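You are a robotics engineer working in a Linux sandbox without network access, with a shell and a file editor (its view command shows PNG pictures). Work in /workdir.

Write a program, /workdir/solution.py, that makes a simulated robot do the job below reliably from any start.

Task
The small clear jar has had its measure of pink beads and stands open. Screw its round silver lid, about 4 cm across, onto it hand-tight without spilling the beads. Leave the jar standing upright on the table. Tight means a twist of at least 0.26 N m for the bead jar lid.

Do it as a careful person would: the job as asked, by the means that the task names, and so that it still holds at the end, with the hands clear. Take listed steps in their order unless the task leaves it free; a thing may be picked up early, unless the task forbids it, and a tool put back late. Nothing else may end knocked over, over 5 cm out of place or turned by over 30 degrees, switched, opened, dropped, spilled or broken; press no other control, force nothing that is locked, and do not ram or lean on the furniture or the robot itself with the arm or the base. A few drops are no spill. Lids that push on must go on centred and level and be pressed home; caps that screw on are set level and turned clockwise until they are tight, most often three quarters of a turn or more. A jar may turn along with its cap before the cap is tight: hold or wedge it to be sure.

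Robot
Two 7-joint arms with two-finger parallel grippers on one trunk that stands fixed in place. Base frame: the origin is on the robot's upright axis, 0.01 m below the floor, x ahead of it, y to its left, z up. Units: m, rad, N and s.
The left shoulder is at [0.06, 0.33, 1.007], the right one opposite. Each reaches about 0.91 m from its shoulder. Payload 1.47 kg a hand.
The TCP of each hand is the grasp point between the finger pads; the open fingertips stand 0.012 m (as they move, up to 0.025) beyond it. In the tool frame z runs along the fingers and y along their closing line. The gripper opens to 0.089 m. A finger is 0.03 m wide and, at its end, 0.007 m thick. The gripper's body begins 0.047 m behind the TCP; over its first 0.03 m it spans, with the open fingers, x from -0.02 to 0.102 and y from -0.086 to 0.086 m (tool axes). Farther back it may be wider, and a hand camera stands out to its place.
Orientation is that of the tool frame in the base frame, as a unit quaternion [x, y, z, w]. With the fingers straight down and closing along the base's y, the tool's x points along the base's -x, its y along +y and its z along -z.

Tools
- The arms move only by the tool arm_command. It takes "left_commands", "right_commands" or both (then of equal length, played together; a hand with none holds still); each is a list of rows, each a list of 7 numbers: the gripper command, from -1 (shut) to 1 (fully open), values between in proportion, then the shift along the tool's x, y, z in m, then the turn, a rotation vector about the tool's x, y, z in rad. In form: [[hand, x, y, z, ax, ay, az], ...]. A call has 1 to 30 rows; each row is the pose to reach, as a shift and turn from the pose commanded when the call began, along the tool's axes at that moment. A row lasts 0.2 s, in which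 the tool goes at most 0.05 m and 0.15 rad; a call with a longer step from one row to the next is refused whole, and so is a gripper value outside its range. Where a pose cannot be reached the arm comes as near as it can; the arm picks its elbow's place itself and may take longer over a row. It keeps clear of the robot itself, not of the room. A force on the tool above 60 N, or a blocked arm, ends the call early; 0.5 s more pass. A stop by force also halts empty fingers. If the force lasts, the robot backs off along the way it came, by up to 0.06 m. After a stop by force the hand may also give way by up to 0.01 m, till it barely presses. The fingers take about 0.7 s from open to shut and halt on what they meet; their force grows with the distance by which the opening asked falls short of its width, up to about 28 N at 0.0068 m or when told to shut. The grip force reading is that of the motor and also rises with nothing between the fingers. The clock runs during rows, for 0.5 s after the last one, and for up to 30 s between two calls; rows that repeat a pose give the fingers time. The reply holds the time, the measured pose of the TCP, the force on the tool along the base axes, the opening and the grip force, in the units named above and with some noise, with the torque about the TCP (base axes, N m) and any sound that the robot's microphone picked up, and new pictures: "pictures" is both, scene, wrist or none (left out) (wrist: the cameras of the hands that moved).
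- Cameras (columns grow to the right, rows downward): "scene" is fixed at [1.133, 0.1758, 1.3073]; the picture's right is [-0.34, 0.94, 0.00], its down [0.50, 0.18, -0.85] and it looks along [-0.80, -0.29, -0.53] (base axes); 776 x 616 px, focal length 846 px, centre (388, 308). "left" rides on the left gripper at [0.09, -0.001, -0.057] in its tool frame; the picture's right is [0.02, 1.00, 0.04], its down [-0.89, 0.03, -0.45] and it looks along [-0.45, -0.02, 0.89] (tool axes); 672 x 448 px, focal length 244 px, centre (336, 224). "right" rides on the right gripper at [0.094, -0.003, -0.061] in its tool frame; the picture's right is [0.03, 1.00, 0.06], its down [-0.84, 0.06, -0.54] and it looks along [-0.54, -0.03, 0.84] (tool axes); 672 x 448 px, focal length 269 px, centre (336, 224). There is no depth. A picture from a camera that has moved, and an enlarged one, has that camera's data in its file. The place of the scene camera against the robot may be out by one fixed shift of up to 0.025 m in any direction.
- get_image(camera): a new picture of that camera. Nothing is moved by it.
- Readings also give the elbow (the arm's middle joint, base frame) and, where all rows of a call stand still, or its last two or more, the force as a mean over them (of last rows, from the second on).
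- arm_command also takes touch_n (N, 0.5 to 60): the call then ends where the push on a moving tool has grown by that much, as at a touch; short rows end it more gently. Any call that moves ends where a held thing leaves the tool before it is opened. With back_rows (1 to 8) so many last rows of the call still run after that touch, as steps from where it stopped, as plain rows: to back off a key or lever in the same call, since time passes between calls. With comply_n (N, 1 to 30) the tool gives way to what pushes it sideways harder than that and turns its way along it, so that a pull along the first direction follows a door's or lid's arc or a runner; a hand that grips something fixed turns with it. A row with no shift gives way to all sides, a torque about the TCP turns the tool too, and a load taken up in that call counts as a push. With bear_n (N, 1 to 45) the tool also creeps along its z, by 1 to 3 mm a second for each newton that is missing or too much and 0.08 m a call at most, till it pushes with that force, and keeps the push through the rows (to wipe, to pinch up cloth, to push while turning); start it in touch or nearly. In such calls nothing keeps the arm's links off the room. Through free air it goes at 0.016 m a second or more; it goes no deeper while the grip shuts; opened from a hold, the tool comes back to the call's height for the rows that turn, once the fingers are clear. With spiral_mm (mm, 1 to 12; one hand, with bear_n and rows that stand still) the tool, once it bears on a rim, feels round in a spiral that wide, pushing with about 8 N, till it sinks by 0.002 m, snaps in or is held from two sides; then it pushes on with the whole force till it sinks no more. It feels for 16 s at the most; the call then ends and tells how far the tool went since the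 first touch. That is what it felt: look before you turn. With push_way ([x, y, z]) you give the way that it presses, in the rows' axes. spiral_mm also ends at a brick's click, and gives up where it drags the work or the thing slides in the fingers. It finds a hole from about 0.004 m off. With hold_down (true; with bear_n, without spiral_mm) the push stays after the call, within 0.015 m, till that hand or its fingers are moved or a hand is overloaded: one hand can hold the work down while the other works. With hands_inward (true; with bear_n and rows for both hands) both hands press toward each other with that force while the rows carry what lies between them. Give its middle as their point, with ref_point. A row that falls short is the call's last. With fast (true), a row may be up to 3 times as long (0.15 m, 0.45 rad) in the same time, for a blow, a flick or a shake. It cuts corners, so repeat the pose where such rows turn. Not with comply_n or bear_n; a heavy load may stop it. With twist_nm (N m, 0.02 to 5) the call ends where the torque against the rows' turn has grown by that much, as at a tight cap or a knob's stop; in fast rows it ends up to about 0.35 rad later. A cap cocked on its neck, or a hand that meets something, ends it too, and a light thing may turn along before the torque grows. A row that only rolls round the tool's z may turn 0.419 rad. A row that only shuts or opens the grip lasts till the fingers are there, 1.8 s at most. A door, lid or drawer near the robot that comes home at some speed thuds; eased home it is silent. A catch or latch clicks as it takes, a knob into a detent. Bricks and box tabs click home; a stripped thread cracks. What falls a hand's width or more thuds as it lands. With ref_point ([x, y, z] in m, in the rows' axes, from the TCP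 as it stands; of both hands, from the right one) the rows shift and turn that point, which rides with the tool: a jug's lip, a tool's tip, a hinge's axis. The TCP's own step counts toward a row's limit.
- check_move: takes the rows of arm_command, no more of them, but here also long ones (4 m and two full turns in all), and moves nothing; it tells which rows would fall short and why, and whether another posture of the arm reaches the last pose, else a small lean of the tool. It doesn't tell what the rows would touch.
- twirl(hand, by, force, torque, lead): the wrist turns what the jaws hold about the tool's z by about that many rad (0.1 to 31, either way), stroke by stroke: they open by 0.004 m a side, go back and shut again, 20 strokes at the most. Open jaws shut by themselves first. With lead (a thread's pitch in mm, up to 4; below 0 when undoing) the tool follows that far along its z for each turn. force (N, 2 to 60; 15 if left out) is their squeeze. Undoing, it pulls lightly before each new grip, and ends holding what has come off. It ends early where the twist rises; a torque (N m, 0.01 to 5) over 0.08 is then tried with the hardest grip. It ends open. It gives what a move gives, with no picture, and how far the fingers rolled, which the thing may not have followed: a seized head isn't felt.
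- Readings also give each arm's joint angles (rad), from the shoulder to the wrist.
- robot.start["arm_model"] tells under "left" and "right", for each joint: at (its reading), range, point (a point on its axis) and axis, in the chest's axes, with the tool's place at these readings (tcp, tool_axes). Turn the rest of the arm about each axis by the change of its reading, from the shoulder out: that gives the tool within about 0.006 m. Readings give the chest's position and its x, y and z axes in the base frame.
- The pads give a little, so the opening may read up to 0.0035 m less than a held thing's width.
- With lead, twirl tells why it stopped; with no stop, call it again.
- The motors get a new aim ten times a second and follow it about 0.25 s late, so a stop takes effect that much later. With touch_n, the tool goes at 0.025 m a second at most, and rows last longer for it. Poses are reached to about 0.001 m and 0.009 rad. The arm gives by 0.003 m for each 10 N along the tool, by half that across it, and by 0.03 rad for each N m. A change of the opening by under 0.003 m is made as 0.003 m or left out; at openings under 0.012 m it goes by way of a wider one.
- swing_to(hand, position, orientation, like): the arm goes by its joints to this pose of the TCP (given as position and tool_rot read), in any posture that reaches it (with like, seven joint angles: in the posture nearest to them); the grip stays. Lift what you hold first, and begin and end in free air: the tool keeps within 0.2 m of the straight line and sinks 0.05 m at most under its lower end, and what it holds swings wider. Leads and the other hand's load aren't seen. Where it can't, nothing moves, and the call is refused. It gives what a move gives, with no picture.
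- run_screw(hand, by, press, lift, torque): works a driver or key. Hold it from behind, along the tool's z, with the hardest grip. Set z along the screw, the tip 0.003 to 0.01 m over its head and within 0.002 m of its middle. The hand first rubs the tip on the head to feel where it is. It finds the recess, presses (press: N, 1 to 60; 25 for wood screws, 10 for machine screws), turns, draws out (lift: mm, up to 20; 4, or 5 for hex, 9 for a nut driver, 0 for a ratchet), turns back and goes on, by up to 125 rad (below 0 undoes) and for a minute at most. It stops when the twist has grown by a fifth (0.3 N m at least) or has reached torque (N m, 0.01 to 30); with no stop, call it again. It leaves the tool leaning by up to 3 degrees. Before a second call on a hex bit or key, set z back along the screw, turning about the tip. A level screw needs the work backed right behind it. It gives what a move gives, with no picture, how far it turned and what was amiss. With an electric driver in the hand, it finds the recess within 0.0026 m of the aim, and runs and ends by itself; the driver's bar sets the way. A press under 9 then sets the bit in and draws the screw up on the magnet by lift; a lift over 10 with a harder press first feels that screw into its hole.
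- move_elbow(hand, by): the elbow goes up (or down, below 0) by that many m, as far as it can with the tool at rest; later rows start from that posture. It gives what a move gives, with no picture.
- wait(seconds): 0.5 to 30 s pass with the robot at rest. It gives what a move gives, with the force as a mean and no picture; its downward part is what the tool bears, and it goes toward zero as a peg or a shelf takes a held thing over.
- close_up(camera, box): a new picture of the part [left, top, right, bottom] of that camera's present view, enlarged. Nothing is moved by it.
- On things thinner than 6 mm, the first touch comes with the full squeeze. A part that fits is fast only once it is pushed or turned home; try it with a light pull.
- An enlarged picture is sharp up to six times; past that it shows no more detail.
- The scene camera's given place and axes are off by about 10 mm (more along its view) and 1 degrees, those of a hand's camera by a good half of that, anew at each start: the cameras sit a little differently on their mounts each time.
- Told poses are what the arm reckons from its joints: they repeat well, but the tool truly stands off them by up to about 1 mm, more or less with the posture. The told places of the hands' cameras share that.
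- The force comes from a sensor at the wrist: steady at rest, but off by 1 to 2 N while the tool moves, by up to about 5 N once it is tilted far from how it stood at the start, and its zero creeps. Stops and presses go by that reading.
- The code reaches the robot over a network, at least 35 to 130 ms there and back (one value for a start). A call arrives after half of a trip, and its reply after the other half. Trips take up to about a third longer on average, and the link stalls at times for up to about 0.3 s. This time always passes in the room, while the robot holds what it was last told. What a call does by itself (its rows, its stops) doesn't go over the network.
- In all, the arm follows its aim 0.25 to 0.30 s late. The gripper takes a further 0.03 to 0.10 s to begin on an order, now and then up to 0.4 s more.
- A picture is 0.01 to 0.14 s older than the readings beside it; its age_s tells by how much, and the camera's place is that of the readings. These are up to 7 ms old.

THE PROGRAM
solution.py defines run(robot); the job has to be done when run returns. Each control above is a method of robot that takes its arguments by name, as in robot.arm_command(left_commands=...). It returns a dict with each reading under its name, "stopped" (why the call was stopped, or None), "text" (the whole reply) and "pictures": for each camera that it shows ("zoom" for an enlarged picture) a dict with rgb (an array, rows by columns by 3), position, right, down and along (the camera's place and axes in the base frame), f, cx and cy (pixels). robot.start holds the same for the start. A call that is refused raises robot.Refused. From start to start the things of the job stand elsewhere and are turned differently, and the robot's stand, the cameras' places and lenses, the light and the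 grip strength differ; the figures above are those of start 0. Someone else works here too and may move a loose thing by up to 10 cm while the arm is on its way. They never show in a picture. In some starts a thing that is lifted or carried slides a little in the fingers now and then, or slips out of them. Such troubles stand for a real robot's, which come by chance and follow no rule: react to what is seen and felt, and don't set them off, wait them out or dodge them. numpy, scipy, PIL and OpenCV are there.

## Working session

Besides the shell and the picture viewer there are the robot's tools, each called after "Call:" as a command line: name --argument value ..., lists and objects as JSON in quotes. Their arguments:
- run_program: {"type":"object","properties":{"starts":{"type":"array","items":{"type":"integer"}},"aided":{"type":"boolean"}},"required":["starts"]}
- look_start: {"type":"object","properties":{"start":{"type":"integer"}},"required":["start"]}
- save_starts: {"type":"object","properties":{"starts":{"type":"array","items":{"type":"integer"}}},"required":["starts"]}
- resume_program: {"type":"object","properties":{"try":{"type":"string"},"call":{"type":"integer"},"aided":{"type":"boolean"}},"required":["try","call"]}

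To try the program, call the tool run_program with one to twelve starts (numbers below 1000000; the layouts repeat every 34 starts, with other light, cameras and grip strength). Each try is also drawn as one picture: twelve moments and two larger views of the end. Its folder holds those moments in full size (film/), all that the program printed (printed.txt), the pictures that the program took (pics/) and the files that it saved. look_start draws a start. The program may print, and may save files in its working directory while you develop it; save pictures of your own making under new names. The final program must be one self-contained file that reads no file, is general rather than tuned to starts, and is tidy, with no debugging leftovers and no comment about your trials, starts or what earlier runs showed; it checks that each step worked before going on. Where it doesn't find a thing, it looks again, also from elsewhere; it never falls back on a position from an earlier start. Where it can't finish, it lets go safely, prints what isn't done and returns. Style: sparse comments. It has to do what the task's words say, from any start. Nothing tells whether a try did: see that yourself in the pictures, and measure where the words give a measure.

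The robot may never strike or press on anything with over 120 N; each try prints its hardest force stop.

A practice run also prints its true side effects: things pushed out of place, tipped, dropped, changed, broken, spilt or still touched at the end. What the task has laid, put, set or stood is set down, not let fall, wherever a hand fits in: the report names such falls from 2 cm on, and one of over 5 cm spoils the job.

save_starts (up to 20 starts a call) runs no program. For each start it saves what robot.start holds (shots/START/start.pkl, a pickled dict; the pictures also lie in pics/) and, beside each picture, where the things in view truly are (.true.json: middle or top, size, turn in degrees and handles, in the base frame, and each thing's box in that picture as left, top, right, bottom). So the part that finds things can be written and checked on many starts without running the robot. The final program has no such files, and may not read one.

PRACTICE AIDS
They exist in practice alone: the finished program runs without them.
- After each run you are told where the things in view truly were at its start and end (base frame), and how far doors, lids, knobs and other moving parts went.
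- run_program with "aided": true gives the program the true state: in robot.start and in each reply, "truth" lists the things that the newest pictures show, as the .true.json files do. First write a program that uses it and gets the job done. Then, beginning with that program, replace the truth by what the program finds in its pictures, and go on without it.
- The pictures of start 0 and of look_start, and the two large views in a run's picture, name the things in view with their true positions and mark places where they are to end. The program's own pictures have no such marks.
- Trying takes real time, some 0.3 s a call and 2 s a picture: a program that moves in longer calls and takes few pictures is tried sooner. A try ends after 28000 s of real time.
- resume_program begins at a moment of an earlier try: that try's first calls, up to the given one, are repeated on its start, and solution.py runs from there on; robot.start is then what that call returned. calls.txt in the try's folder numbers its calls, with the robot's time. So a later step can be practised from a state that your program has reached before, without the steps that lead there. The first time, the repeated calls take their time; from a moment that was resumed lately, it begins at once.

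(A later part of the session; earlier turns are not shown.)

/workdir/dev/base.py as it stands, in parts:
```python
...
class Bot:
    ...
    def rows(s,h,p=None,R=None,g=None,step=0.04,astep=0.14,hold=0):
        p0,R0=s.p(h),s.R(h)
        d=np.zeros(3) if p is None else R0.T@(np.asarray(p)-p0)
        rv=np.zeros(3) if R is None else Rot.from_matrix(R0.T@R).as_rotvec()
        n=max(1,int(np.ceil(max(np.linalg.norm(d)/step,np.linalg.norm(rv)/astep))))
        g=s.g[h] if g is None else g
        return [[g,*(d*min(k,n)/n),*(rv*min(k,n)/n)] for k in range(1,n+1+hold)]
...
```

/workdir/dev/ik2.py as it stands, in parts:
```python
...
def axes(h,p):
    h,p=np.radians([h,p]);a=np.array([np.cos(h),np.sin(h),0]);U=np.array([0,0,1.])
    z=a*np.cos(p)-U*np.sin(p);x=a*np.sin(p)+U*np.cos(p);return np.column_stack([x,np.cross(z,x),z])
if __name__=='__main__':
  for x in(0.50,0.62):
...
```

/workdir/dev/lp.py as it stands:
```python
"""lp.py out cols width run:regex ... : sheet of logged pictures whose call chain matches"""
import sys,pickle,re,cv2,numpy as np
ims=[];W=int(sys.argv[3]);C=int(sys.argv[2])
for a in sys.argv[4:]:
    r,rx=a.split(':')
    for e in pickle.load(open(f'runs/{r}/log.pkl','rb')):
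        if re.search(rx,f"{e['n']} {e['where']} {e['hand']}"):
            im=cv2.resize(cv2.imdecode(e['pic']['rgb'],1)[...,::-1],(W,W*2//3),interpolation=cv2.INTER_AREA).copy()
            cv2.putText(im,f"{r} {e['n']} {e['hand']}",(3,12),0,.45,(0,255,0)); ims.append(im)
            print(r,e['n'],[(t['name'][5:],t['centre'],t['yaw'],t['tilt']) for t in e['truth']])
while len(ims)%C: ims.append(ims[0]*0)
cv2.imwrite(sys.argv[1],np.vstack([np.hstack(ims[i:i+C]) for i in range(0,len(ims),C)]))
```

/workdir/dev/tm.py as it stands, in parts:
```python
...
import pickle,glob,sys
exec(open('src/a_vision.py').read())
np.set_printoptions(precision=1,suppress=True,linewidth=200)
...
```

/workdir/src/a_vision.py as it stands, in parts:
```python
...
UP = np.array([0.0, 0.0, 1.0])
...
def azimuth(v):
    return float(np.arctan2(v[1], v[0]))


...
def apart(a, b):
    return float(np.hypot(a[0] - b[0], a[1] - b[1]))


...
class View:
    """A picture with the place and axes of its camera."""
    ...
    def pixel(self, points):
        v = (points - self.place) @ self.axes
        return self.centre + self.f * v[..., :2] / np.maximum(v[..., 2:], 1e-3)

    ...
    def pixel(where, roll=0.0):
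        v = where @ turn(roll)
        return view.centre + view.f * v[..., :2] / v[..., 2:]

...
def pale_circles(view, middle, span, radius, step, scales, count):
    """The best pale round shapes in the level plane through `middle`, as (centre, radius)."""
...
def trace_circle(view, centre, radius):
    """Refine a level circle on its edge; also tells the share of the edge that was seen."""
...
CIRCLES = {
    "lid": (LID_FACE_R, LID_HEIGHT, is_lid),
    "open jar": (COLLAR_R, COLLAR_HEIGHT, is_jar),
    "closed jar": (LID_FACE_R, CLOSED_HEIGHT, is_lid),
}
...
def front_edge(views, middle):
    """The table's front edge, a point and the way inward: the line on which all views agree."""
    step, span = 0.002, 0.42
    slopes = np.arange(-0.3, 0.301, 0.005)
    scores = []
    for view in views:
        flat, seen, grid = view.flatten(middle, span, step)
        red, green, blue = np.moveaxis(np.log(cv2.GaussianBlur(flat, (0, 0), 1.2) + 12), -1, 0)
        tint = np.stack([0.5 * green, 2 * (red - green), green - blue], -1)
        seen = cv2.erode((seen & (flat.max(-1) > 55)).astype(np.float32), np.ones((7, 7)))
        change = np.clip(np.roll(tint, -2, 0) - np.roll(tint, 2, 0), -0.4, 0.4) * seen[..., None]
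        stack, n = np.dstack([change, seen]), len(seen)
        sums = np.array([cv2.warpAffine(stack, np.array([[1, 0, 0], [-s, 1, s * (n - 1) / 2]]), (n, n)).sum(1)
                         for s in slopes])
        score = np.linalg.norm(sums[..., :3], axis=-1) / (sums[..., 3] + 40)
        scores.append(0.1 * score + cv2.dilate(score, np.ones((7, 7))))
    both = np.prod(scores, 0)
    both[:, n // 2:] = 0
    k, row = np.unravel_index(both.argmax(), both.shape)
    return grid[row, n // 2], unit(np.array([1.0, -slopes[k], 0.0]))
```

Call:
run_program --starts '[52,53,54,55,56,57,58,59,60,61,62,63]' --aided true

```text
start 52: the program ran to its end; ended at 204 s after 144 calls; force stops 0; side effects: none; picture: runs/020_start52/film.png
truly, at the start (base frame, m): bead jar middle [0.695, -0.195, 0.788], turned -42.0 degrees; bead jar lid middle [0.725, 0.065, 0.764], turned -88.0 degrees
truly, at the end (base frame, m): bead jar middle [0.695, -0.195, 0.788], turned -48.0 degrees; bead jar lid middle [0.695, -0.195, 0.815], turned 33.0 degrees
truly, parts that move: striped card cover turns from 0 (shut) to 110 (open) degrees: 20.8 at the start, 20.8 to 20.8 on the way, 20.8 at the end; kraft greeting card cover turns from 0 (shut) to 110 (open) degrees: 50 at the start, 50 to 50 on the way, 50 at the end; pink envelope flap turns from 180 (shut) to 10 (open) degrees: 172 at the start, 172 to 172 on the way, 172 at the end

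start 53: the program ran to its end; ended at 196 s after 135 calls; force stops 0; side effects: none; picture: runs/020_start53/film.png
truly, at the start (base frame, m): bead jar middle [0.569, -0.388, 0.792], turned -87.0 degrees; bead jar lid middle [0.727, -0.063, 0.768], turned -95.0 degrees
truly, at the end (base frame, m): bead jar middle [0.568, -0.386, 0.792], turned -94.0 degrees; bead jar lid middle [0.568, -0.386, 0.819], turned 12.0 degrees
truly, parts that move: pink envelope flap turns from 180 (shut) to 10 (open) degrees: 172 at the start, 172 to 172 on the way, 172 at the end; striped card cover turns from 0 (shut) to 110 (open) degrees: 20.8 at the start, 20.8 to 20.8 on the way, 20.8 at the end; kraft greeting card cover turns from 0 (shut) to 110 (open) degrees: 50 at the start, 50 to 50 on the way, 50 at the end; blank kraft card cover turns from 0 (shut) to 110 (open) degrees: 23.2 at the start, 23.2 to 23.2 on the way, 23.2 at the end

start 54: the program ran to its end; ended at 178 s after 122 calls; force stops 0; side effects: none; picture: runs/020_start54/film.png
truly, at the start (base frame, m): bead jar middle [0.804, -0.078, 0.793], turned -60.0 degrees; bead jar lid middle [0.699, 0.105, 0.769], turned -85.0 degrees
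truly, at the end (base frame, m): bead jar middle [0.803, -0.077, 0.793], turned -63.0 degrees
truly, parts that move: striped card cover turns from 0 (shut) to 110 (open) degrees: 20.8 at the start, 20.8 to 20.8 on the way, 20.8 at the end; pink envelope flap turns from 180 (shut) to 10 (open) degrees: 172 at the start, 172 to 172 on the way, 172 at the end; blank kraft card cover turns from 0 (shut) to 110 (open) degrees: 23.2 at the start, 23.2 to 23.2 on the way, 23.2 at the end; kraft greeting card cover turns from 0 (shut) to 110 (open) degrees: 50 at the start, 50 to 50 on the way, 50 at the end

start 55: the program ran to its end; ended at 173 s after 117 calls; force stops 0; side effects: none; picture: runs/020_start55/film.png
truly, at the start (base frame, m): bead jar middle [0.625, 0.171, 0.797], turned 24.0 degrees; bead jar lid middle [0.639, 0.091, 0.774], turned -83.0 degrees
truly, at the end (base frame, m): bead jar middle [0.624, 0.172, 0.797], turned 32.0 degrees; bead jar lid middle [0.624, 0.172, 0.824], turned 76.0 degrees; card trimming middle [0.674, 0.621, 0.768], turned -116.0 degrees; blank kraft card cover middle [0.719, 0.585, 0.787], turned to 23.2 degrees (shut 0.0, open 110.0); blank kraft card middle [0.72, 0.581, 0.769], turned -64.0 degrees
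truly, parts that move: striped card cover turns from 0 (shut) to 110 (open) degrees: 20.8 at the start, 20.8 to 20.8 on the way, 20.8 at the end; kraft greeting card cover turns from 0 (shut) to 110 (open) degrees: 50 at the start, 50 to 50 on the way, 50 at the end; blank kraft card cover turns from 0 (shut) to 110 (open) degrees: 23.2 at the start, 23.2 to 23.2 on the way, 23.2 at the end

start 56: the program ran to its end; ended at 257 s after 463 calls; force stops 0; side effects: bead jar was pushed out of place; bead jar was dropped, not set down; picture: runs/020_start56/film.png
truly, at the start (base frame, m): bead jar middle [0.715, -0.159, 0.784], turned 98.0 degrees; bead jar lid middle [0.663, 0.048, 0.761], turned -86.0 degrees
truly, at the end (base frame, m): bead jar middle [0.319, -0.11, 0.024], turned 100.0 degrees
truly, parts that move: striped card cover turns from 0 (shut) to 110 (open) degrees: 20.8 at the start, 20.8 to 20.8 on the way, 20.8 at the end; blank kraft card cover turns from 0 (shut) to 110 (open) degrees: 23.2 at the start, 23.2 to 23.2 on the way, 23.2 at the end
Setback: the right arm finds no way
Setback: the jar or its lid is nowhere to be seen
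Setback: the jar or its lid is nowhere to be seen
Setback: the jar or its lid is nowhere to be seen
Setback: the jar or its lid is nowhere to be seen
Setback: the jar or its lid is nowhere to be seen
Setback: the jar or its lid is nowhere to be seen
Setback: the jar or its lid is nowhere to be seen
Not done: the lid is not screwed on tight

start 57: the program ran to its end; ended at 210 s after 142 calls; force stops 0; side effects: none; picture: runs/020_start57/film.png
truly, at the start (base frame, m): bead jar middle [0.546, -0.354, 0.78], turned 124.0 degrees; bead jar lid middle [0.682, -0.035, 0.756], turned -96.0 degrees
truly, at the end (base frame, m): bead jar middle [0.547, -0.353, 0.78], turned 121.0 degrees; bead jar lid middle [0.547, -0.353, 0.807], turned 22.0 degrees
truly, parts that move: pink envelope flap turns from 180 (shut) to 10 (open) degrees: 172 at the start, 172 to 172 on the way, 172 at the end; striped card cover turns from 0 (shut) to 110 (open) degrees: 20.8 at the start, 20.8 to 20.8 on the way, 20.8 at the end; kraft greeting card cover turns from 0 (shut) to 110 (open) degrees: 50 at the start, 50 to 50 on the way, 50 at the end

start 58: the program ran to its end; ended at 179 s after 108 calls; force stops 0; side effects: none; picture: runs/020_start58/film.png
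truly, at the start (base frame, m): bead jar middle [0.718, -0.277, 0.794], turned 143.0 degrees; bead jar lid middle [0.671, 0.017, 0.77], turned -94.0 degrees; envelope middle [0.838, -0.541, 0.767], turned -97.0 degrees
truly, at the end (base frame, m): bead jar middle [0.718, -0.278, 0.794], turned 142.0 degrees; bead jar lid middle [0.718, -0.278, 0.821], turned 25.0 degrees
truly, parts that move: striped card cover turns from 0 (shut) to 110 (open) degrees: 20.8 at the start, 20.8 to 20.8 on the way, 20.8 at the end; blank kraft card cover turns from 0 (shut) to 110 (open) degrees: 23.2 at the start, 23.2 to 23.2 on the way, 23.2 at the end; kraft greeting card cover turns from 0 (shut) to 110 (open) degrees: 50 at the start, 50 to 50 on the way, 50 at the end

start 59: the program ran to its end; ended at 163 s after 104 calls; force stops 0; side effects: none; picture: runs/020_start59/film.png
truly, at the start (base frame, m): bead jar middle [0.63, -0.292, 0.795], turned -70.0 degrees; bead jar lid middle [0.637, 0.028, 0.772], turned -90.0 degrees
truly, at the end (base frame, m): bead jar middle [0.631, -0.293, 0.795], turned -71.0 degrees; bead jar lid middle [0.631, -0.293, 0.822], turned 35.0 degrees
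truly, parts that move: striped card cover turns from 0 (shut) to 110 (open) degrees: 20.8 at the start, 20.8 to 20.8 on the way, 20.8 at the end; blank kraft card cover turns from 0 (shut) to 110 (open) degrees: 23.2 at the start, 23.2 to 23.2 on the way, 23.2 at the end; pink envelope flap turns from 180 (shut) to 10 (open) degrees: 172 at the start, 172 to 172 on the way, 172 at the end; kraft greeting card cover turns from 0 (shut) to 110 (open) degrees: 50 at the start, 50 to 50 on the way, 50 at the end

start 60: the program ran to its end; ended at 177 s after 121 calls; force stops 0; side effects: none; picture: runs/020_start60/film.png
truly, at the start (base frame, m): bead jar middle [0.638, -0.191, 0.798], turned -100.0 degrees; bead jar lid middle [0.666, 0.093, 0.774], turned -90.0 degrees
truly, at the end (base frame, m): bead jar middle [0.638, -0.191, 0.798], turned -102.0 degrees; bead jar lid middle [0.638, -0.191, 0.825], turned 38.0 degrees; envelope middle [0.794, -0.443, 0.771], turned -131.0 degrees
truly, parts that move: striped card cover turns from 0 (shut) to 110 (open) degrees: 20.8 at the start, 20.8 to 20.8 on the way, 20.8 at the end; blank kraft card cover turns from 0 (shut) to 110 (open) degrees: 23.2 at the start, 23.2 to 23.2 on the way, 23.2 at the end; pink envelope flap turns from 180 (shut) to 10 (open) degrees: 172 at the start, 172 to 172 on the way, 172 at the end; kraft greeting card cover turns from 0 (shut) to 110 (open) degrees: 50 at the start, 50 to 50 on the way, 50 at the end

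start 61: the program ran to its end; ended at 170 s after 108 calls; force stops 0; side effects: none; picture: runs/020_start61/film.png
truly, at the start (base frame, m): bead jar middle [0.717, -0.092, 0.796], turned 106.0 degrees; bead jar lid middle [0.674, 0.03, 0.772], turned -89.0 degrees
truly, at the end (base frame, m): bead jar middle [0.714, -0.093, 0.796], turned 99.0 degrees
truly, parts that move: striped card cover turns from 0 (shut) to 110 (open) degrees: 20.8 at the start, 20.8 to 20.8 on the way, 20.8 at the end; blank kraft card cover turns from 0 (shut) to 110 (open) degrees: 23.2 at the start, 23.2 to 23.2 on the way, 23.2 at the end; kraft greeting card cover turns from 0 (shut) to 110 (open) degrees: 50 at the start, 50 to 50 on the way, 50 at the end

start 62: the program ran to its end; ended at 177 s after 108 calls; force stops 0; side effects: none; picture: runs/020_start62/film.png
truly, at the start (base frame, m): bead jar middle [0.768, -0.101, 0.785], turned 113.0 degrees; bead jar lid middle [0.679, 0.013, 0.762], turned -92.0 degrees
truly, at the end (base frame, m): bead jar middle [0.769, -0.1, 0.785], turned 110.0 degrees
truly, parts that move: blank kraft card cover turns from 0 (shut) to 110 (open) degrees: 23.2 at the start, 23.2 to 23.2 on the way, 23.2 at the end; striped card cover turns from 0 (shut) to 110 (open) degrees: 20.8 at the start, 20.8 to 20.8 on the way, 20.8 at the end

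start 63: the program ran to its end; ended at 177 s after 120 calls; force stops 0; side effects: none; picture: runs/020_start63/film.png
truly, at the start (base frame, m): bead jar middle [0.618, -0.303, 0.798], turned -101.0 degrees; bead jar lid middle [0.685, 0.071, 0.774], turned -91.0 degrees
truly, at the end (base frame, m): bead jar middle [0.618, -0.303, 0.798], turned -103.0 degrees; bead jar lid middle [0.618, -0.303, 0.825], turned 27.0 degrees
truly, parts that move: striped card cover turns from 0 (shut) to 110 (open) degrees: 20.8 at the start, 20.8 to 20.8 on the way, 20.8 at the end; blank kraft card cover turns from 0 (shut) to 110 (open) degrees: 23.2 at the start, 23.2 to 23.2 on the way, 23.2 at the end; pink envelope flap turns from 180 (shut) to 10 (open) degrees: 172 at the start, 172 to 172 on the way, 172 at the end; kraft greeting card cover turns from 0 (shut) to 110 (open) degrees: 50 at the start, 50 to 50 on the way, 50 at the end
```

```bash
cd /workdir && head -52 runs/020_start56/trace.txt | cut -c1-260; ls runs/020_start56/film
```

```text
1 work>survey>swing r t5.1 p[0.5197,-0.2203,1.0402] yaw-0.1 F[0.2,0.1,-0.2] Tz-0.01 g0.0889 q[0.2,-0.4,0.0,2.5,-0.4,0.4,0.6] 
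2 work>survey>swing l t9.4 p[0.6004,0.1399,1.0402] yaw0.2 F[-0.2,-0.2,0.2] Tz0.03 g0.0889 q[0.6,0.0,-0.2,1.9,-0.2,0.8,0.5] 
3 work>survey>look>picture right jar [0.715, -0.159, 0.784] yaw 98.0 tilt 0 jar lid [0.663, 0.048, 0.761] yaw -86.0 tilt 0
4 work>survey>look>picture left jar [0.715, -0.159, 0.784] yaw 98.0 tilt 0 jar lid [0.663, 0.048, 0.761] yaw -86.0 tilt 0
5 work>survey>search>measure>look>picture right jar [0.715, -0.159, 0.784] yaw 98.0 tilt 0 jar lid [0.663, 0.048, 0.761] yaw -86.0 tilt 0
   measure open jar [ 0.722 -0.158  0.76 ] -> [ 0.7147 -0.1607  0.7565]
6 work>survey>search>measure>look>picture left jar [0.715, -0.159, 0.784] yaw 98.0 tilt 0 jar lid [0.663, 0.048, 0.761] yaw -86.0 tilt 0
   measure lid [0.6624 0.0484 0.76  ] -> [0.6623 0.0474 0.7584]
7 work>swing l t13.9 p[0.52,0.4196,1.0499] yaw-49.8 F[0.5,-0.2,-0.5] Tz-0.03 g0.0889 q[1.0,-1.0,-1.3,2.3,0.0,0.7,-1.2] 
8 work>fetch_jar>take_jar>move r t15.9 p[0.7152,-0.1594,0.8669] yaw20.3 F[0.8,0.4,0.0] Tz-0.01 g0.0889 q[0.0,0.6,0.1,2.0,-0.6,-0.2,0.4] 
9 work>fetch_jar>take_jar>refind>measure>look>picture right jar [0.715, -0.159, 0.784] yaw 98.0 tilt 0 jar lid [0.663, 0.048, 0.761] yaw -86.0 tilt 0
   measure open jar [ 0.7147 -0.1607  0.7565] -> [ 0.7159 -0.16    0.7557]
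10 work>fetch_jar>take_jar>move r t19.5 p[0.7138,-0.1607,0.797] yaw20.3 F[0.5,0.0,0.5] Tz0.02 g0.0889 q[0.2,0.7,-0.1,1.9,-0.5,-0.4,0.4] 
11 work>fetch_jar>take_jar>measure>look>picture right jar [0.715, -0.159, 0.784] yaw 98.0 tilt 0 jar lid [0.663, 0.048, 0.761] yaw -86.0 tilt 0
   measure open jar [ 0.7159 -0.16    0.7557] -> [ 0.7159 -0.1591  0.7558]
12 work>fetch_jar>take_jar>grip r t20.7 p[0.7137,-0.1608,0.7968] yaw20.3 F[0.5,-0.1,0.5] Tz0.03 g0.0601 q[0.2,0.7,-0.1,1.9,-0.5,-0.4,0.4] 
13 work>fetch_jar>take_jar>grip r t22.3 p[0.7137,-0.1607,0.7969] yaw20.3 F[0.6,0.1,0.5] Tz0.02 g0.0463 q[0.2,0.7,-0.1,1.9,-0.5,-0.4,0.4] 
14 work>fetch_jar>search>look>picture left jar [0.715, -0.161, 0.784] yaw 97.0 tilt 0 jar lid [0.663, 0.048, 0.761] yaw -86.0 tilt 0
15 work>fetch_jar>search>measure>look>picture left jar [0.715, -0.161, 0.784] yaw 97.0 tilt 0 jar lid [0.663, 0.048, 0.761] yaw -86.0 tilt 0
   measure lid [0.6604 0.0484 0.7558] -> [0.6568 0.0582 0.7656]
16 work>fetch_jar>carry_jar>nudge>move r t23.5 p[0.7136,-0.1607,0.7997] yaw20.3 F[0.4,-0.1,-0.3] Tz0.03 g0.0463 q[0.2,0.7,-0.1,1.9,-0.5,-0.3,0.4] 
17 work>fetch_jar>carry_jar>move r t31.1 p[0.3039,-0.123,0.7998] yaw26.9 F[0.8,-0.1,-0.6] Tz0.05 g0.0463 q[2.3,1.1,-1.4,3.2,-0.5,-1.1,1.4] 
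18 work>fetch_jar>carry_jar>move r t31.9 p[0.2904,-0.1219,0.7994] yaw26.8 F[0.6,-0.1,-0.4] Tz0.03 g0.0463 q[2.4,1.3,-1.4,3.2,-0.6,-1.1,1.7] 
19 work>fetch_jar>carry_jar>nudge>move r t32.9 p[0.2907,-0.1218,0.7958] yaw26.8 F[0.7,0.0,-0.3] Tz0.03 g0.0463 q[2.4,1.3,-1.4,3.2,-0.6,-1.1,1.7] 
20 work>fetch_jar>release_jar>grip r t33.9 p[0.2907,-0.1218,0.7958] yaw26.8 F[0.8,0.0,0.2] Tz0.03 g0.0556 q[2.4,1.3,-1.4,3.2,-0.6,-1.1,1.7] heard: thud
21 work>fetch_jar>release_jar>grip r t35.2 p[0.2907,-0.1218,0.7958] yaw26.8 F[0.7,0.0,0.3] Tz0.03 g0.0889 q[2.4,1.3,-1.4,3.2,-0.6,-1.1,1.7] 
22 work>fetch_jar>release_jar>rise>move r t36.6 p[0.2907,-0.1219,0.8659] yaw26.9 F[0.6,0.3,0.0] Tz0.0 g0.0889 q[2.5,1.4,-2.0,3.1,-1.2,-1.1,1.8] 
23 work>fetch_jar>release_jar>rise>move r t37.8 p[0.2905,-0.122,0.9554] yaw26.8 F[0.9,-0.1,0.0] Tz0.05 g0.0889 q[2.4,1.4,-2.4,2.9,-1.7,-1.2,2.0] 
24 work>fetch_jar>release_jar>grip r t38.6 p[0.2907,-0.1219,0.9553] yaw26.9 F[0.7,-0.2,0.0] Tz0.05 g0.0889 q[2.4,1.4,-2.4,2.9,-1.7,-1.2,2.0] 
25 work>hold_jar>swing swing_to REFUSED it found no way there; nothing moved
26 work>hold_jar>swing swing_to REFUSED it found no way there; nothing moved
27 work>hold_jar>swing swing_to REFUSED it found no way there; nothing moved
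28 let_go>release_lid>grip l t39.6 p[0.5197,0.4198,1.0498] yaw-49.8 F[-0.2,-0.5,-0.3] Tz0.06 g0.0889 q[1.0,-1.0,-1.3,2.3,0.0,0.7,-1.2] 
29 let_go>swing l t41.9 p[0.4196,0.3961,1.0199] yaw-0.2 F[-0.2,0.1,0.7] Tz0.02 g0.0889 q[-0.2,-0.2,0.0,2.1,-0.0,1.4,-0.2] 
30 let_go>release_jar>grip r t42.7 p[0.2907,-0.1219,0.9553] yaw26.8 F[0.6,-0.1,0.2] Tz0.04 g0.0889 q[2.4,1.4,-2.4,2.9,-1.7,-1.2,2.0] 
31 let_go>swing r t47.8 p[0.42,-0.3955,1.0203] yaw-0.1 F[-0.2,0.3,-0.3] Tz0.01 g0.0889 q[-0.2,-0.2,0.0,2.1,-0.0,1.4,-0.2] 
32 work>survey>swing r t50.0 p[0.5198,-0.22,1.0398] yaw0.1 F[0.1,0.3,-0.4] Tz-0.04 g0.0889 q[0.3,-0.4,-0.0,2.5,-0.4,0.4,0.6] 
33 work>survey>swing l t51.7 p[0.5995,0.139,1.0398] yaw0.1 F[-0.5,0.1,0.3] Tz0.01 g0.0889 q[0.1,0.0,0.3,1.9,-0.2,0.8,0.5] 
34 work>survey>look>picture right jar [0.319, -0.11, 0.024] yaw 100.0 tilt 0 jar lid [0.663, 0.048, 0.761] yaw -86.0 tilt 0
35 work>survey>look>picture left jar [0.319, -0.11, 0.024] yaw 100.0 tilt 0 jar lid [0.663, 0.048, 0.761] yaw -86.0 tilt 0
36 work>survey>search>measure>look>picture right jar [0.319, -0.11, 0.024] yaw 100.0 tilt 0 jar lid [0.663, 0.048, 0.761] yaw -86.0 tilt 0
   measure open jar [0.976  0.09   0.7558] -> None
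37 work>survey>search>measure>look>picture right jar [0.319, -0.11, 0.024] yaw 100.0 tilt 0 jar lid [0.663, 0.048, 0.761] yaw -86.0 tilt 0
   measure open jar [0.97   0.018  0.7558] -> None
38 work>survey>search>measure>look>picture right jar [0.319, -0.11, 0.024] yaw 100.0 tilt 0 jar lid [0.663, 0.048, 0.761] yaw -86.0 tilt 0
   measure open jar [ 0.948  -0.198   0.7558] -> None
39 work>survey>search>measure>look>picture right jar [0.319, -0.11, 0.024] yaw 100.0 tilt 0 jar lid [0.663, 0.048, 0.761] yaw -86.0 tilt 0
   measure open jar [ 0.918  -0.206   0.7558] -> None
40 work>survey>search>measure>look>picture left jar [0.319, -0.11, 0.024] yaw 100.0 tilt 0 jar lid [0.663, 0.048, 0.761] yaw -86.0 tilt 0
   measure open jar [0.366  0.342  0.7558] -> [0.3529 0.3773 0.7111]
41 work>survey>search>measure>look>picture left jar [0.319, -0.11, 0.024] yaw 100.0 tilt 0 jar lid [0.663, 0.048, 0.761] yaw -86.0 tilt 0
   measure open jar [0.854  0.034  0.7558] -> None
00_0s.png
01_20s.png
02_42s.png
03_59s.png
04_75s.png
05_93s.png
06_116s.png
07_137s.png
08_162s.png
09_192s.png
10_227s.png
11_257s.png
```

```bash
cd /workdir && python3 dev/lp.py dev/s.png 2 672 '020_start56:^(3|4) ' >/dev/null; cat > dev/te.py <<'E'
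"""replay the edge finder on all logged surveys"""
import pickle,glob,sys,json,os
exec(open('src/a_vision.py').read())
np.set_printoptions(precision=3,suppress=True,linewidth=200)
def surveys():
    if os.path.exists('dev/surveys.pkl'): S=pickle.load(open('dev/surveys.pkl','rb'))
    else: S={}
    for f in sorted(glob.glob('runs/0*/log.pkl')):
        k=f.split('/')[1]
        if k in S or int(k[:3])<11: continue
        L=pickle.load(open(f,'rb'))
        full=[e for e in L if 'survey>look' in e['where']][:2]
        side=[e for e in L if 'fetch_jar>search>look' in e['where']][:1]
        corr={}
        for e in L:
            for m in e.get('m',[]):
                pic=dict(e['pic'],rgb=np.zeros((2,2,3))); v=View(pic)
                corr.setdefault(e['hand'],(v.axes.T@(m['place']-v.place),v.axes.T@m['axes']))
        ms=[m['m'] for e in L if 'survey' in e['where'] for m in e.get('m',[]) if m['m'] is not None][:2]
        if len(full)<2 or len(corr)<2: continue
        S[k]=dict(pics=[(e['pic'],corr[e['hand']]) for e in full+side],z=(ms[0][2]+ms[1][2])/2,jar=ms[0],lid=ms[1])
    pickle.dump(S,open('dev/surveys.pkl','wb'))
    return S
def views(s):
    V=[]
    for pic,(sh,tu) in s['pics']:
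        v=View(dict(pic,rgb=cv2.imdecode(pic['rgb'],1))); v.place,v.axes=v.place+v.axes@sh,v.axes@tu; V.append(v)
    return V
if __name__=='__main__':
    S=surveys(); by={}
    for k,s in S.items():
        p,n=front_edge(views(s)[:2],np.array([.66,-.05,s['z']]))
        by.setdefault(int(k.split('start')[1])%34,[]).append('%s %.3f %.1f'%(k[4:].replace('start',''),p[0],np.degrees(azimuth(n))))
    for l in sorted(by): print(l,'|',' | '.join(dict.fromkeys(by[l])))
E
time python3 dev/te.py
```

```text
0 | 0 0.550 -2.0
1 | 1 0.554 -1.1
4 | 4 0.522 -4.3
6 | 6 0.552 -1.1 | 40 0.548 -1.1
7 | 41 0.488 1.1
8 | 8 0.536 -6.3 | 42 0.534 -6.6
9 | 43 0.514 -6.6
10 | 10 0.544 -1.4 | 44 0.540 -1.4
11 | 11 0.516 6.6 | 45 0.514 7.1
12 | 46 0.504 -0.3
13 | 13 0.496 1.1 | 47 0.496 1.4
14 | 14 0.544 6.6 | 48 0.546 5.7
15 | 15 0.574 1.7 | 49 0.572 1.7
16 | 16 0.574 4.6 | 50 0.576 4.6
17 | 17 0.494 -6.0 | 51 0.492 -6.0
18 | 52 0.580 2.3
19 | 19 0.578 -4.9 | 53 0.578 -5.4
20 | 20 0.560 4.9 | 54 0.560 4.9
21 | 21 0.506 7.4 | 55 0.246 0.9
22 | 22 0.522 3.7 | 56 0.240 -0.3
23 | 57 0.532 -5.4
24 | 24 0.518 -3.7 | 58 0.516 -3.7
25 | 25 0.490 0.6 | 59 0.490 0.6
26 | 26 0.518 0.9 | 26 0.518 0.6 | 60 0.522 0.9
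27 | 27 0.530 1.4 | 61 0.526 1.7
28 | 28 0.530 -1.7 | 62 0.526 -1.7
29 | 63 0.534 -0.9
32 | 32 0.488 -2.9
real	0m44.320s
user	0m50.418s
sys	0m2.784s
```

View /workdir/dev/s.png

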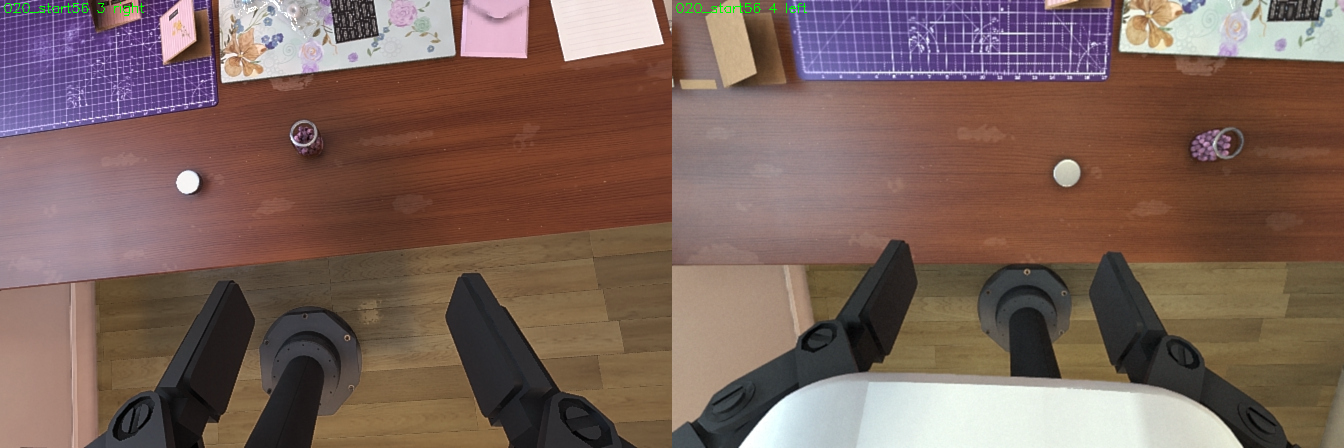

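```bash
cd /workdir && python3 - <<'E'
p='/workdir/src/a_vision.py'; s=open(p).read()
s=s.replace('''        seen = cv2.erode((seen & (flat.max(-1) > 55)).astype(np.float32), np.ones((7, 7)))
''','''        seen = cv2.erode((seen & (flat.max(-1) > 55)).astype(np.float32), np.ones((7, 7)), borderValue=0)
''')
open(p,'w').write(s)
E
cat > dev/te2.py <<'E'
import sys; sys.argv=['x']
src=open('dev/te.py').read().split("if __name__")[0].replace("exec(open('src/a_vision.py').read())","exec(open('src/a_vision.py').read().replace('    return grid[row, n // 2], unit','    global B,SC; B,SC=both,scores\\n    return grid[row, n // 2], unit'))")
exec(src)
S=surveys(); out=[]
for k,s in S.items():
    V=views(s)
    p,n=front_edge(V[:2],np.array([.66,-.05,s['z']]))
    kk,row=np.unravel_index(B.argmax(),B.shape); prof=B.max(0); o=prof.copy(); o[max(row-20,0):row+21]=0
    out.append((prof.max()/o.max(),k,p[0],np.degrees(azimuth(n)),.24+.002*o.argmax(),[round(float(x[kk,row]),2) for x in SC]))
for r in sorted(out)[:14]: print('%.1f %s edge %.3f %.1f rival %.3f %s'%r)
print(len(out),min(r[2] for r in out),max(r[2] for r in out))
E
python3 dev/te2.py
```

```text
4.2 020_start55 edge 0.490 8.8 rival 0.448 [0.25, 0.09]
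7.5 016_start26 edge 0.518 0.9 rival 0.276 [0.29, 0.39]
7.7 017_start26 edge 0.518 0.9 rival 0.276 [0.29, 0.39]
8.6 014_start17 edge 0.494 -6.0 rival 0.284 [0.17, 0.28]
9.0 015_start26 edge 0.518 0.9 rival 0.276 [0.29, 0.39]
9.1 015_start25 edge 0.490 0.6 rival 0.268 [0.31, 0.43]
9.2 011_start20 edge 0.560 4.9 rival 0.266 [0.3, 0.39]
14.2 012_start4 edge 0.522 -4.3 rival 0.262 [0.28, 0.41]
15.8 019_start45 edge 0.514 7.1 rival 0.626 [0.23, 0.3]
16.2 011_start21 edge 0.506 7.4 rival 0.444 [0.24, 0.25]
16.6 019_start44 edge 0.540 -1.4 rival 0.262 [0.33, 0.36]
16.8 017_start24 edge 0.518 -3.7 rival 0.404 [0.22, 0.25]
17.4 014_start24 edge 0.518 -3.7 rival 0.404 [0.22, 0.25]
17.9 016_start24 edge 0.518 -3.7 rival 0.404 [0.22, 0.24]
57 0.48800000000000027 0.5800000000000003
```

```bash
cd /workdir && cat > dev/te3.py <<'E'
import sys; ks=sys.argv[1:]
exec(open('dev/te.py').read().split("if __name__")[0])
S=surveys(); rows=[]
for k in ks:
    s=S[k]; V=views(s); p,n=front_edge(V[:2],np.array([.66,-.05,s['z']])); t=[]
    print(s['jar'],s['lid'],[(1000*c[0],np.degrees(Rotation.from_matrix(c[1]).as_rotvec())) for _,c in s['pics'][:2]])
    for v in V:
        I=v.rgb.astype(np.uint8)[...,::-1].copy()
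        for a in np.arange(-.5,.5,.04):
            u=v.pixel(p+a*np.cross(UP,n));cv2.circle(I,(int(u[0]),int(u[1])),2,(0,255,0),-1)
        t.append(cv2.resize(I,(540,360),interpolation=cv2.INTER_AREA))
        q,m=front_edge([v],np.array([.66,-.05,s['z']])); print(q,np.degrees(azimuth(m)))
    rows.append(np.hstack(t))
cv2.imwrite('dev/s.png',np.vstack(rows))
E
python3 dev/te3.py 020_start55; grep -E '^(1|2|3|4|5|6) |hold_jar>measure' runs/020_start55/trace.txt | cut -c1-200
```

```text
[1.078 0.356 0.684] [1.042 0.405 0.704] [(array([ 1.227,  0.243, -6.394]), array([-0.042, -0.192, -0.483])), (array([-3.728, -4.466,  8.374]), array([0.   , 0.128, 0.322]))]
[ 0.5   -0.05   0.694] 7.125016348901789
[ 0.468 -0.05   0.694] 6.8427734126309305
[ 0.494 -0.05   0.694] 6.8427734126309305
1 work>survey>swing r t5.0 p[0.5196,-0.2194,1.0392] yaw0.1 F[0.0,0.0,0.0] Tz0.01 g0.0889 q[0.3,-0.4,-0.0,2.5,-0.5,0.4,0.6] 
2 work>survey>swing l t9.2 p[0.6007,0.1404,1.04] yaw0.2 F[0.4,0.6,0.4] Tz-0.07 g0.0889 q[0.5,0.0,-0.1,2.0,-0.2,0.8,0.5] 
3 work>survey>look>picture right jar [0.625, 0.171, 0.797] yaw 24.0 tilt 0 jar lid [0.639, 0.091, 0.774] yaw -83.0 tilt 0
4 work>survey>look>picture left jar [0.625, 0.171, 0.797] yaw 24.0 tilt 0 jar lid [0.639, 0.091, 0.774] yaw -83.0 tilt 0
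5 work>survey>search>measure>look>picture right jar [0.625, 0.171, 0.797] yaw 24.0 tilt 0 jar lid [0.639, 0.091, 0.774] yaw -83.0 tilt 0
6 work>survey>search>measure>look>picture right jar [0.625, 0.171, 0.797] yaw 24.0 tilt 0 jar lid [0.639, 0.091, 0.774] yaw -83.0 tilt 0
37 work>hold_jar>measure>look>picture right jar [0.564, -0.122, 0.797] yaw 13.0 tilt 0 jar lid [0.639, 0.091, 0.774] yaw -83.0 tilt 0
39 work>hold_jar>measure>look>picture right jar [0.564, -0.122, 0.797] yaw 13.0 tilt 0 jar lid [0.639, 0.091, 0.774] yaw -83.0 tilt 0
41 work>hold_jar>measure>look>picture right jar [0.564, -0.122, 0.797] yaw 13.0 tilt 0 jar lid [0.639, 0.091, 0.774] yaw -83.0 tilt 0
```

View /workdir/dev/s.png

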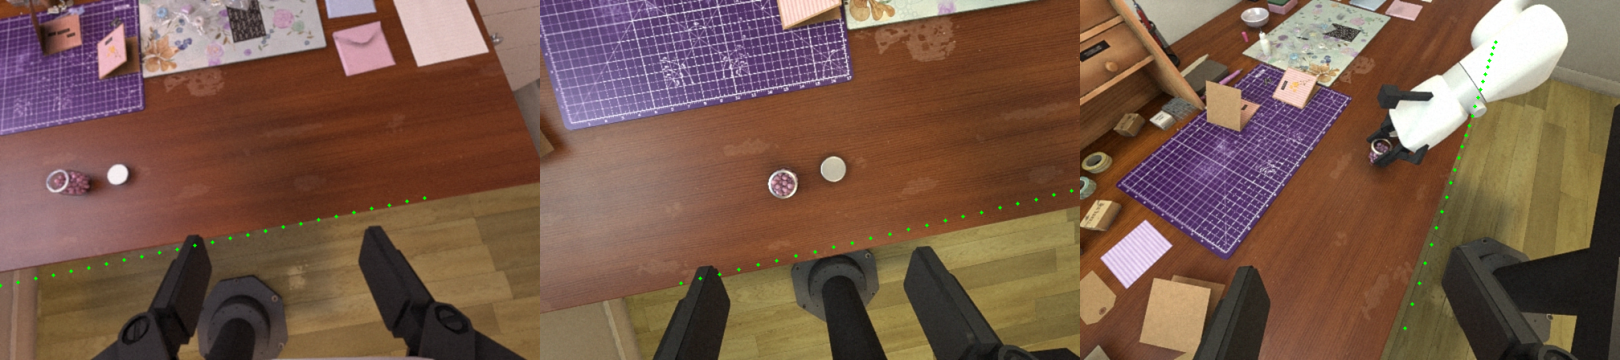

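```bash
cd /workdir && cat > dev/fp.py <<'E'
"""measures whose guess was nowhere near the real thing: how close did they come to passing?"""
import pickle,glob,sys
exec(open('src/a_vision.py').read())
np.set_printoptions(precision=3,suppress=True,linewidth=200)
rows=[];true=[]
for f in sorted(sum([glob.glob(f'runs/{a}*/log.pkl') for a in sys.argv[1:]],[])):
    T={}
    for e in pickle.load(open(f,'rb')):
        T.update({t['name']:t for t in e['truth']})
        for m in e.get('m',[]):
            if 'search' not in e['where']: continue
            name='bead jar lid' if m['thing']=='lid' else 'bead jar'
            pic=dict(e['pic']); pic['rgb']=cv2.imdecode(pic['rgb'],1); v=View(pic); v.place,v.axes=m['place'],m['axes']
            radius,height,likely=CIRCLES[m['thing']]
            for i,c0 in enumerate(pale_circles(v,m['guess']+height*UP,m['span'],radius,0.0005,np.arange(0.84,1.17,0.02),2)):
                c,r,sh=trace_circle(v,*c0); c=v.place+(c-v.place)*radius/r
                good=apart(c,T[name]['centre'])<0.025
                row=(sh,f.split('/')[1],e['n'],m['thing'],e['hand'],likely(v,c),c-height*UP,round(np.linalg.norm(c-v.place),2))
                if good and i==0: true.append(row)
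                elif not good and row[5]: rows.append(row)
for r in sorted(rows,key=lambda r:-r[0])[:14]: print('false %.2f'%r[0],*r[1:])
for r in sorted(true,key=lambda r:r[0])[:6]: print('true %.2f'%r[0],*r[1:])
print(len(rows),len(true))
E
python3 dev/fp.py 020 019 017 015; grep -A1 -E '^(5|6|7|8|9|10) ' runs/020_start55/trace.txt | grep measure | grep -v look
```

```text
false 1.00 020_start56 42 closed jar right True [0.661 0.043 0.707] 0.46
false 1.00 020_start56 46 closed jar left True [0.662 0.048 0.709] 0.38
false 1.00 020_start56 61 closed jar right True [0.662 0.043 0.703] 0.57
false 1.00 020_start56 65 closed jar left True [0.66  0.045 0.71 ] 0.43
false 1.00 020_start56 81 closed jar right True [0.664 0.044 0.708] 0.41
false 1.00 020_start56 85 closed jar left True [0.661 0.051 0.712] 0.44
false 1.00 020_start56 104 closed jar right True [0.661 0.044 0.706] 0.47
false 1.00 020_start56 108 closed jar left True [0.662 0.047 0.709] 0.38
false 1.00 020_start56 123 closed jar right True [0.662 0.044 0.704] 0.57
false 1.00 020_start56 127 closed jar left True [0.66  0.045 0.71 ] 0.43
false 1.00 020_start56 143 closed jar right True [0.664 0.044 0.707] 0.41
false 1.00 020_start56 147 closed jar left True [0.662 0.05  0.712] 0.44
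false 1.00 020_start56 166 closed jar right True [0.662 0.043 0.706] 0.47
false 1.00 020_start56 170 closed jar left True [0.662 0.048 0.709] 0.38
true 0.92 020_start55 9 open jar left True [0.623 0.172 0.769] 0.32
true 0.96 015_start32 5 open jar right True [ 0.601 -0.185  0.758] 0.33
true 0.97 015_start25 5 open jar right True [ 0.63  -0.292  0.77 ] 0.35
true 0.97 017_start28 113 lid left True [ 0.626 -0.065  0.755] 0.13
true 0.97 019_start45 5 open jar right True [ 0.577 -0.133  0.751] 0.36
true 0.97 019_start48 5 open jar right True [ 0.595 -0.14   0.761] 0.35
438 176
   measure open jar [1.01  0.268 0.76 ] -> [1.0776 0.3559 0.684 ]
   measure open jar [0.974 0.08  0.76 ] -> None
   measure open jar [0.976 0.166 0.76 ] -> None
   measure open jar [1.   0.34 0.76] -> [1.042  0.4051 0.7044]
   measure open jar [0.62  0.176 0.76 ] -> [0.6232 0.1718 0.7685]
   measure lid [0.6364 0.0924 0.76  ] -> [0.6374 0.0928 0.7703]
```

```bash
cd /workdir && sed -i "s/elif not good and row\[5\]:/elif not good and row[5] and min(apart(c,t['centre']) for t in T.values())>0.025:/" dev/fp.py && python3 dev/fp.py 020 019 017 015 | grep -v true; grep -c 'survey>search>measure' runs/0{19,20,14}*/trace.txt | grep -v ':2$'
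```

```text
false 0.55 020_start56 40 open jar left True [0.352 0.378 0.709] 0.54
false 0.53 020_start56 348 open jar left True [0.353 0.378 0.712] 0.54
false 0.52 020_start55 5 open jar right True [1.077 0.355 0.684] 0.89
false 0.52 020_start55 8 open jar right True [1.042 0.405 0.704] 0.89
false 0.50 017_start28 5 open jar right True [ 1.071 -0.016  0.716] 0.67
false 0.49 017_start28 148 open jar right True [ 1.071 -0.016  0.716] 0.67
false 0.49 020_start55 5 open jar right True [1.055 0.392 0.696] 0.89
false 0.49 020_start56 327 open jar left True [ 0.939 -0.169  0.774] 0.64
false 0.48 020_start55 19 lid left True [1.018 0.225 0.734] 0.67
false 0.48 020_start56 125 closed jar right True [0.92  0.091 0.688] 0.69
false 0.48 020_start56 163 open jar left True [0.346 0.383 0.703] 0.55
false 0.47 020_start56 135 open jar right True [1.057 0.056 0.707] 0.54
false 0.47 020_start56 250 closed jar right True [0.919 0.089 0.689] 0.69
false 0.47 020_start56 259 open jar right True [1.057 0.055 0.706] 0.54
396 176
runs/019_start40/trace.txt:3
runs/019_start43/trace.txt:3
runs/019_start44/trace.txt:20
runs/020_start55/trace.txt:6
runs/020_start56/trace.txt:322
runs/014_start13/trace.txt:6
runs/014_start14/trace.txt:5
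runs/014_start17/trace.txt:4
```

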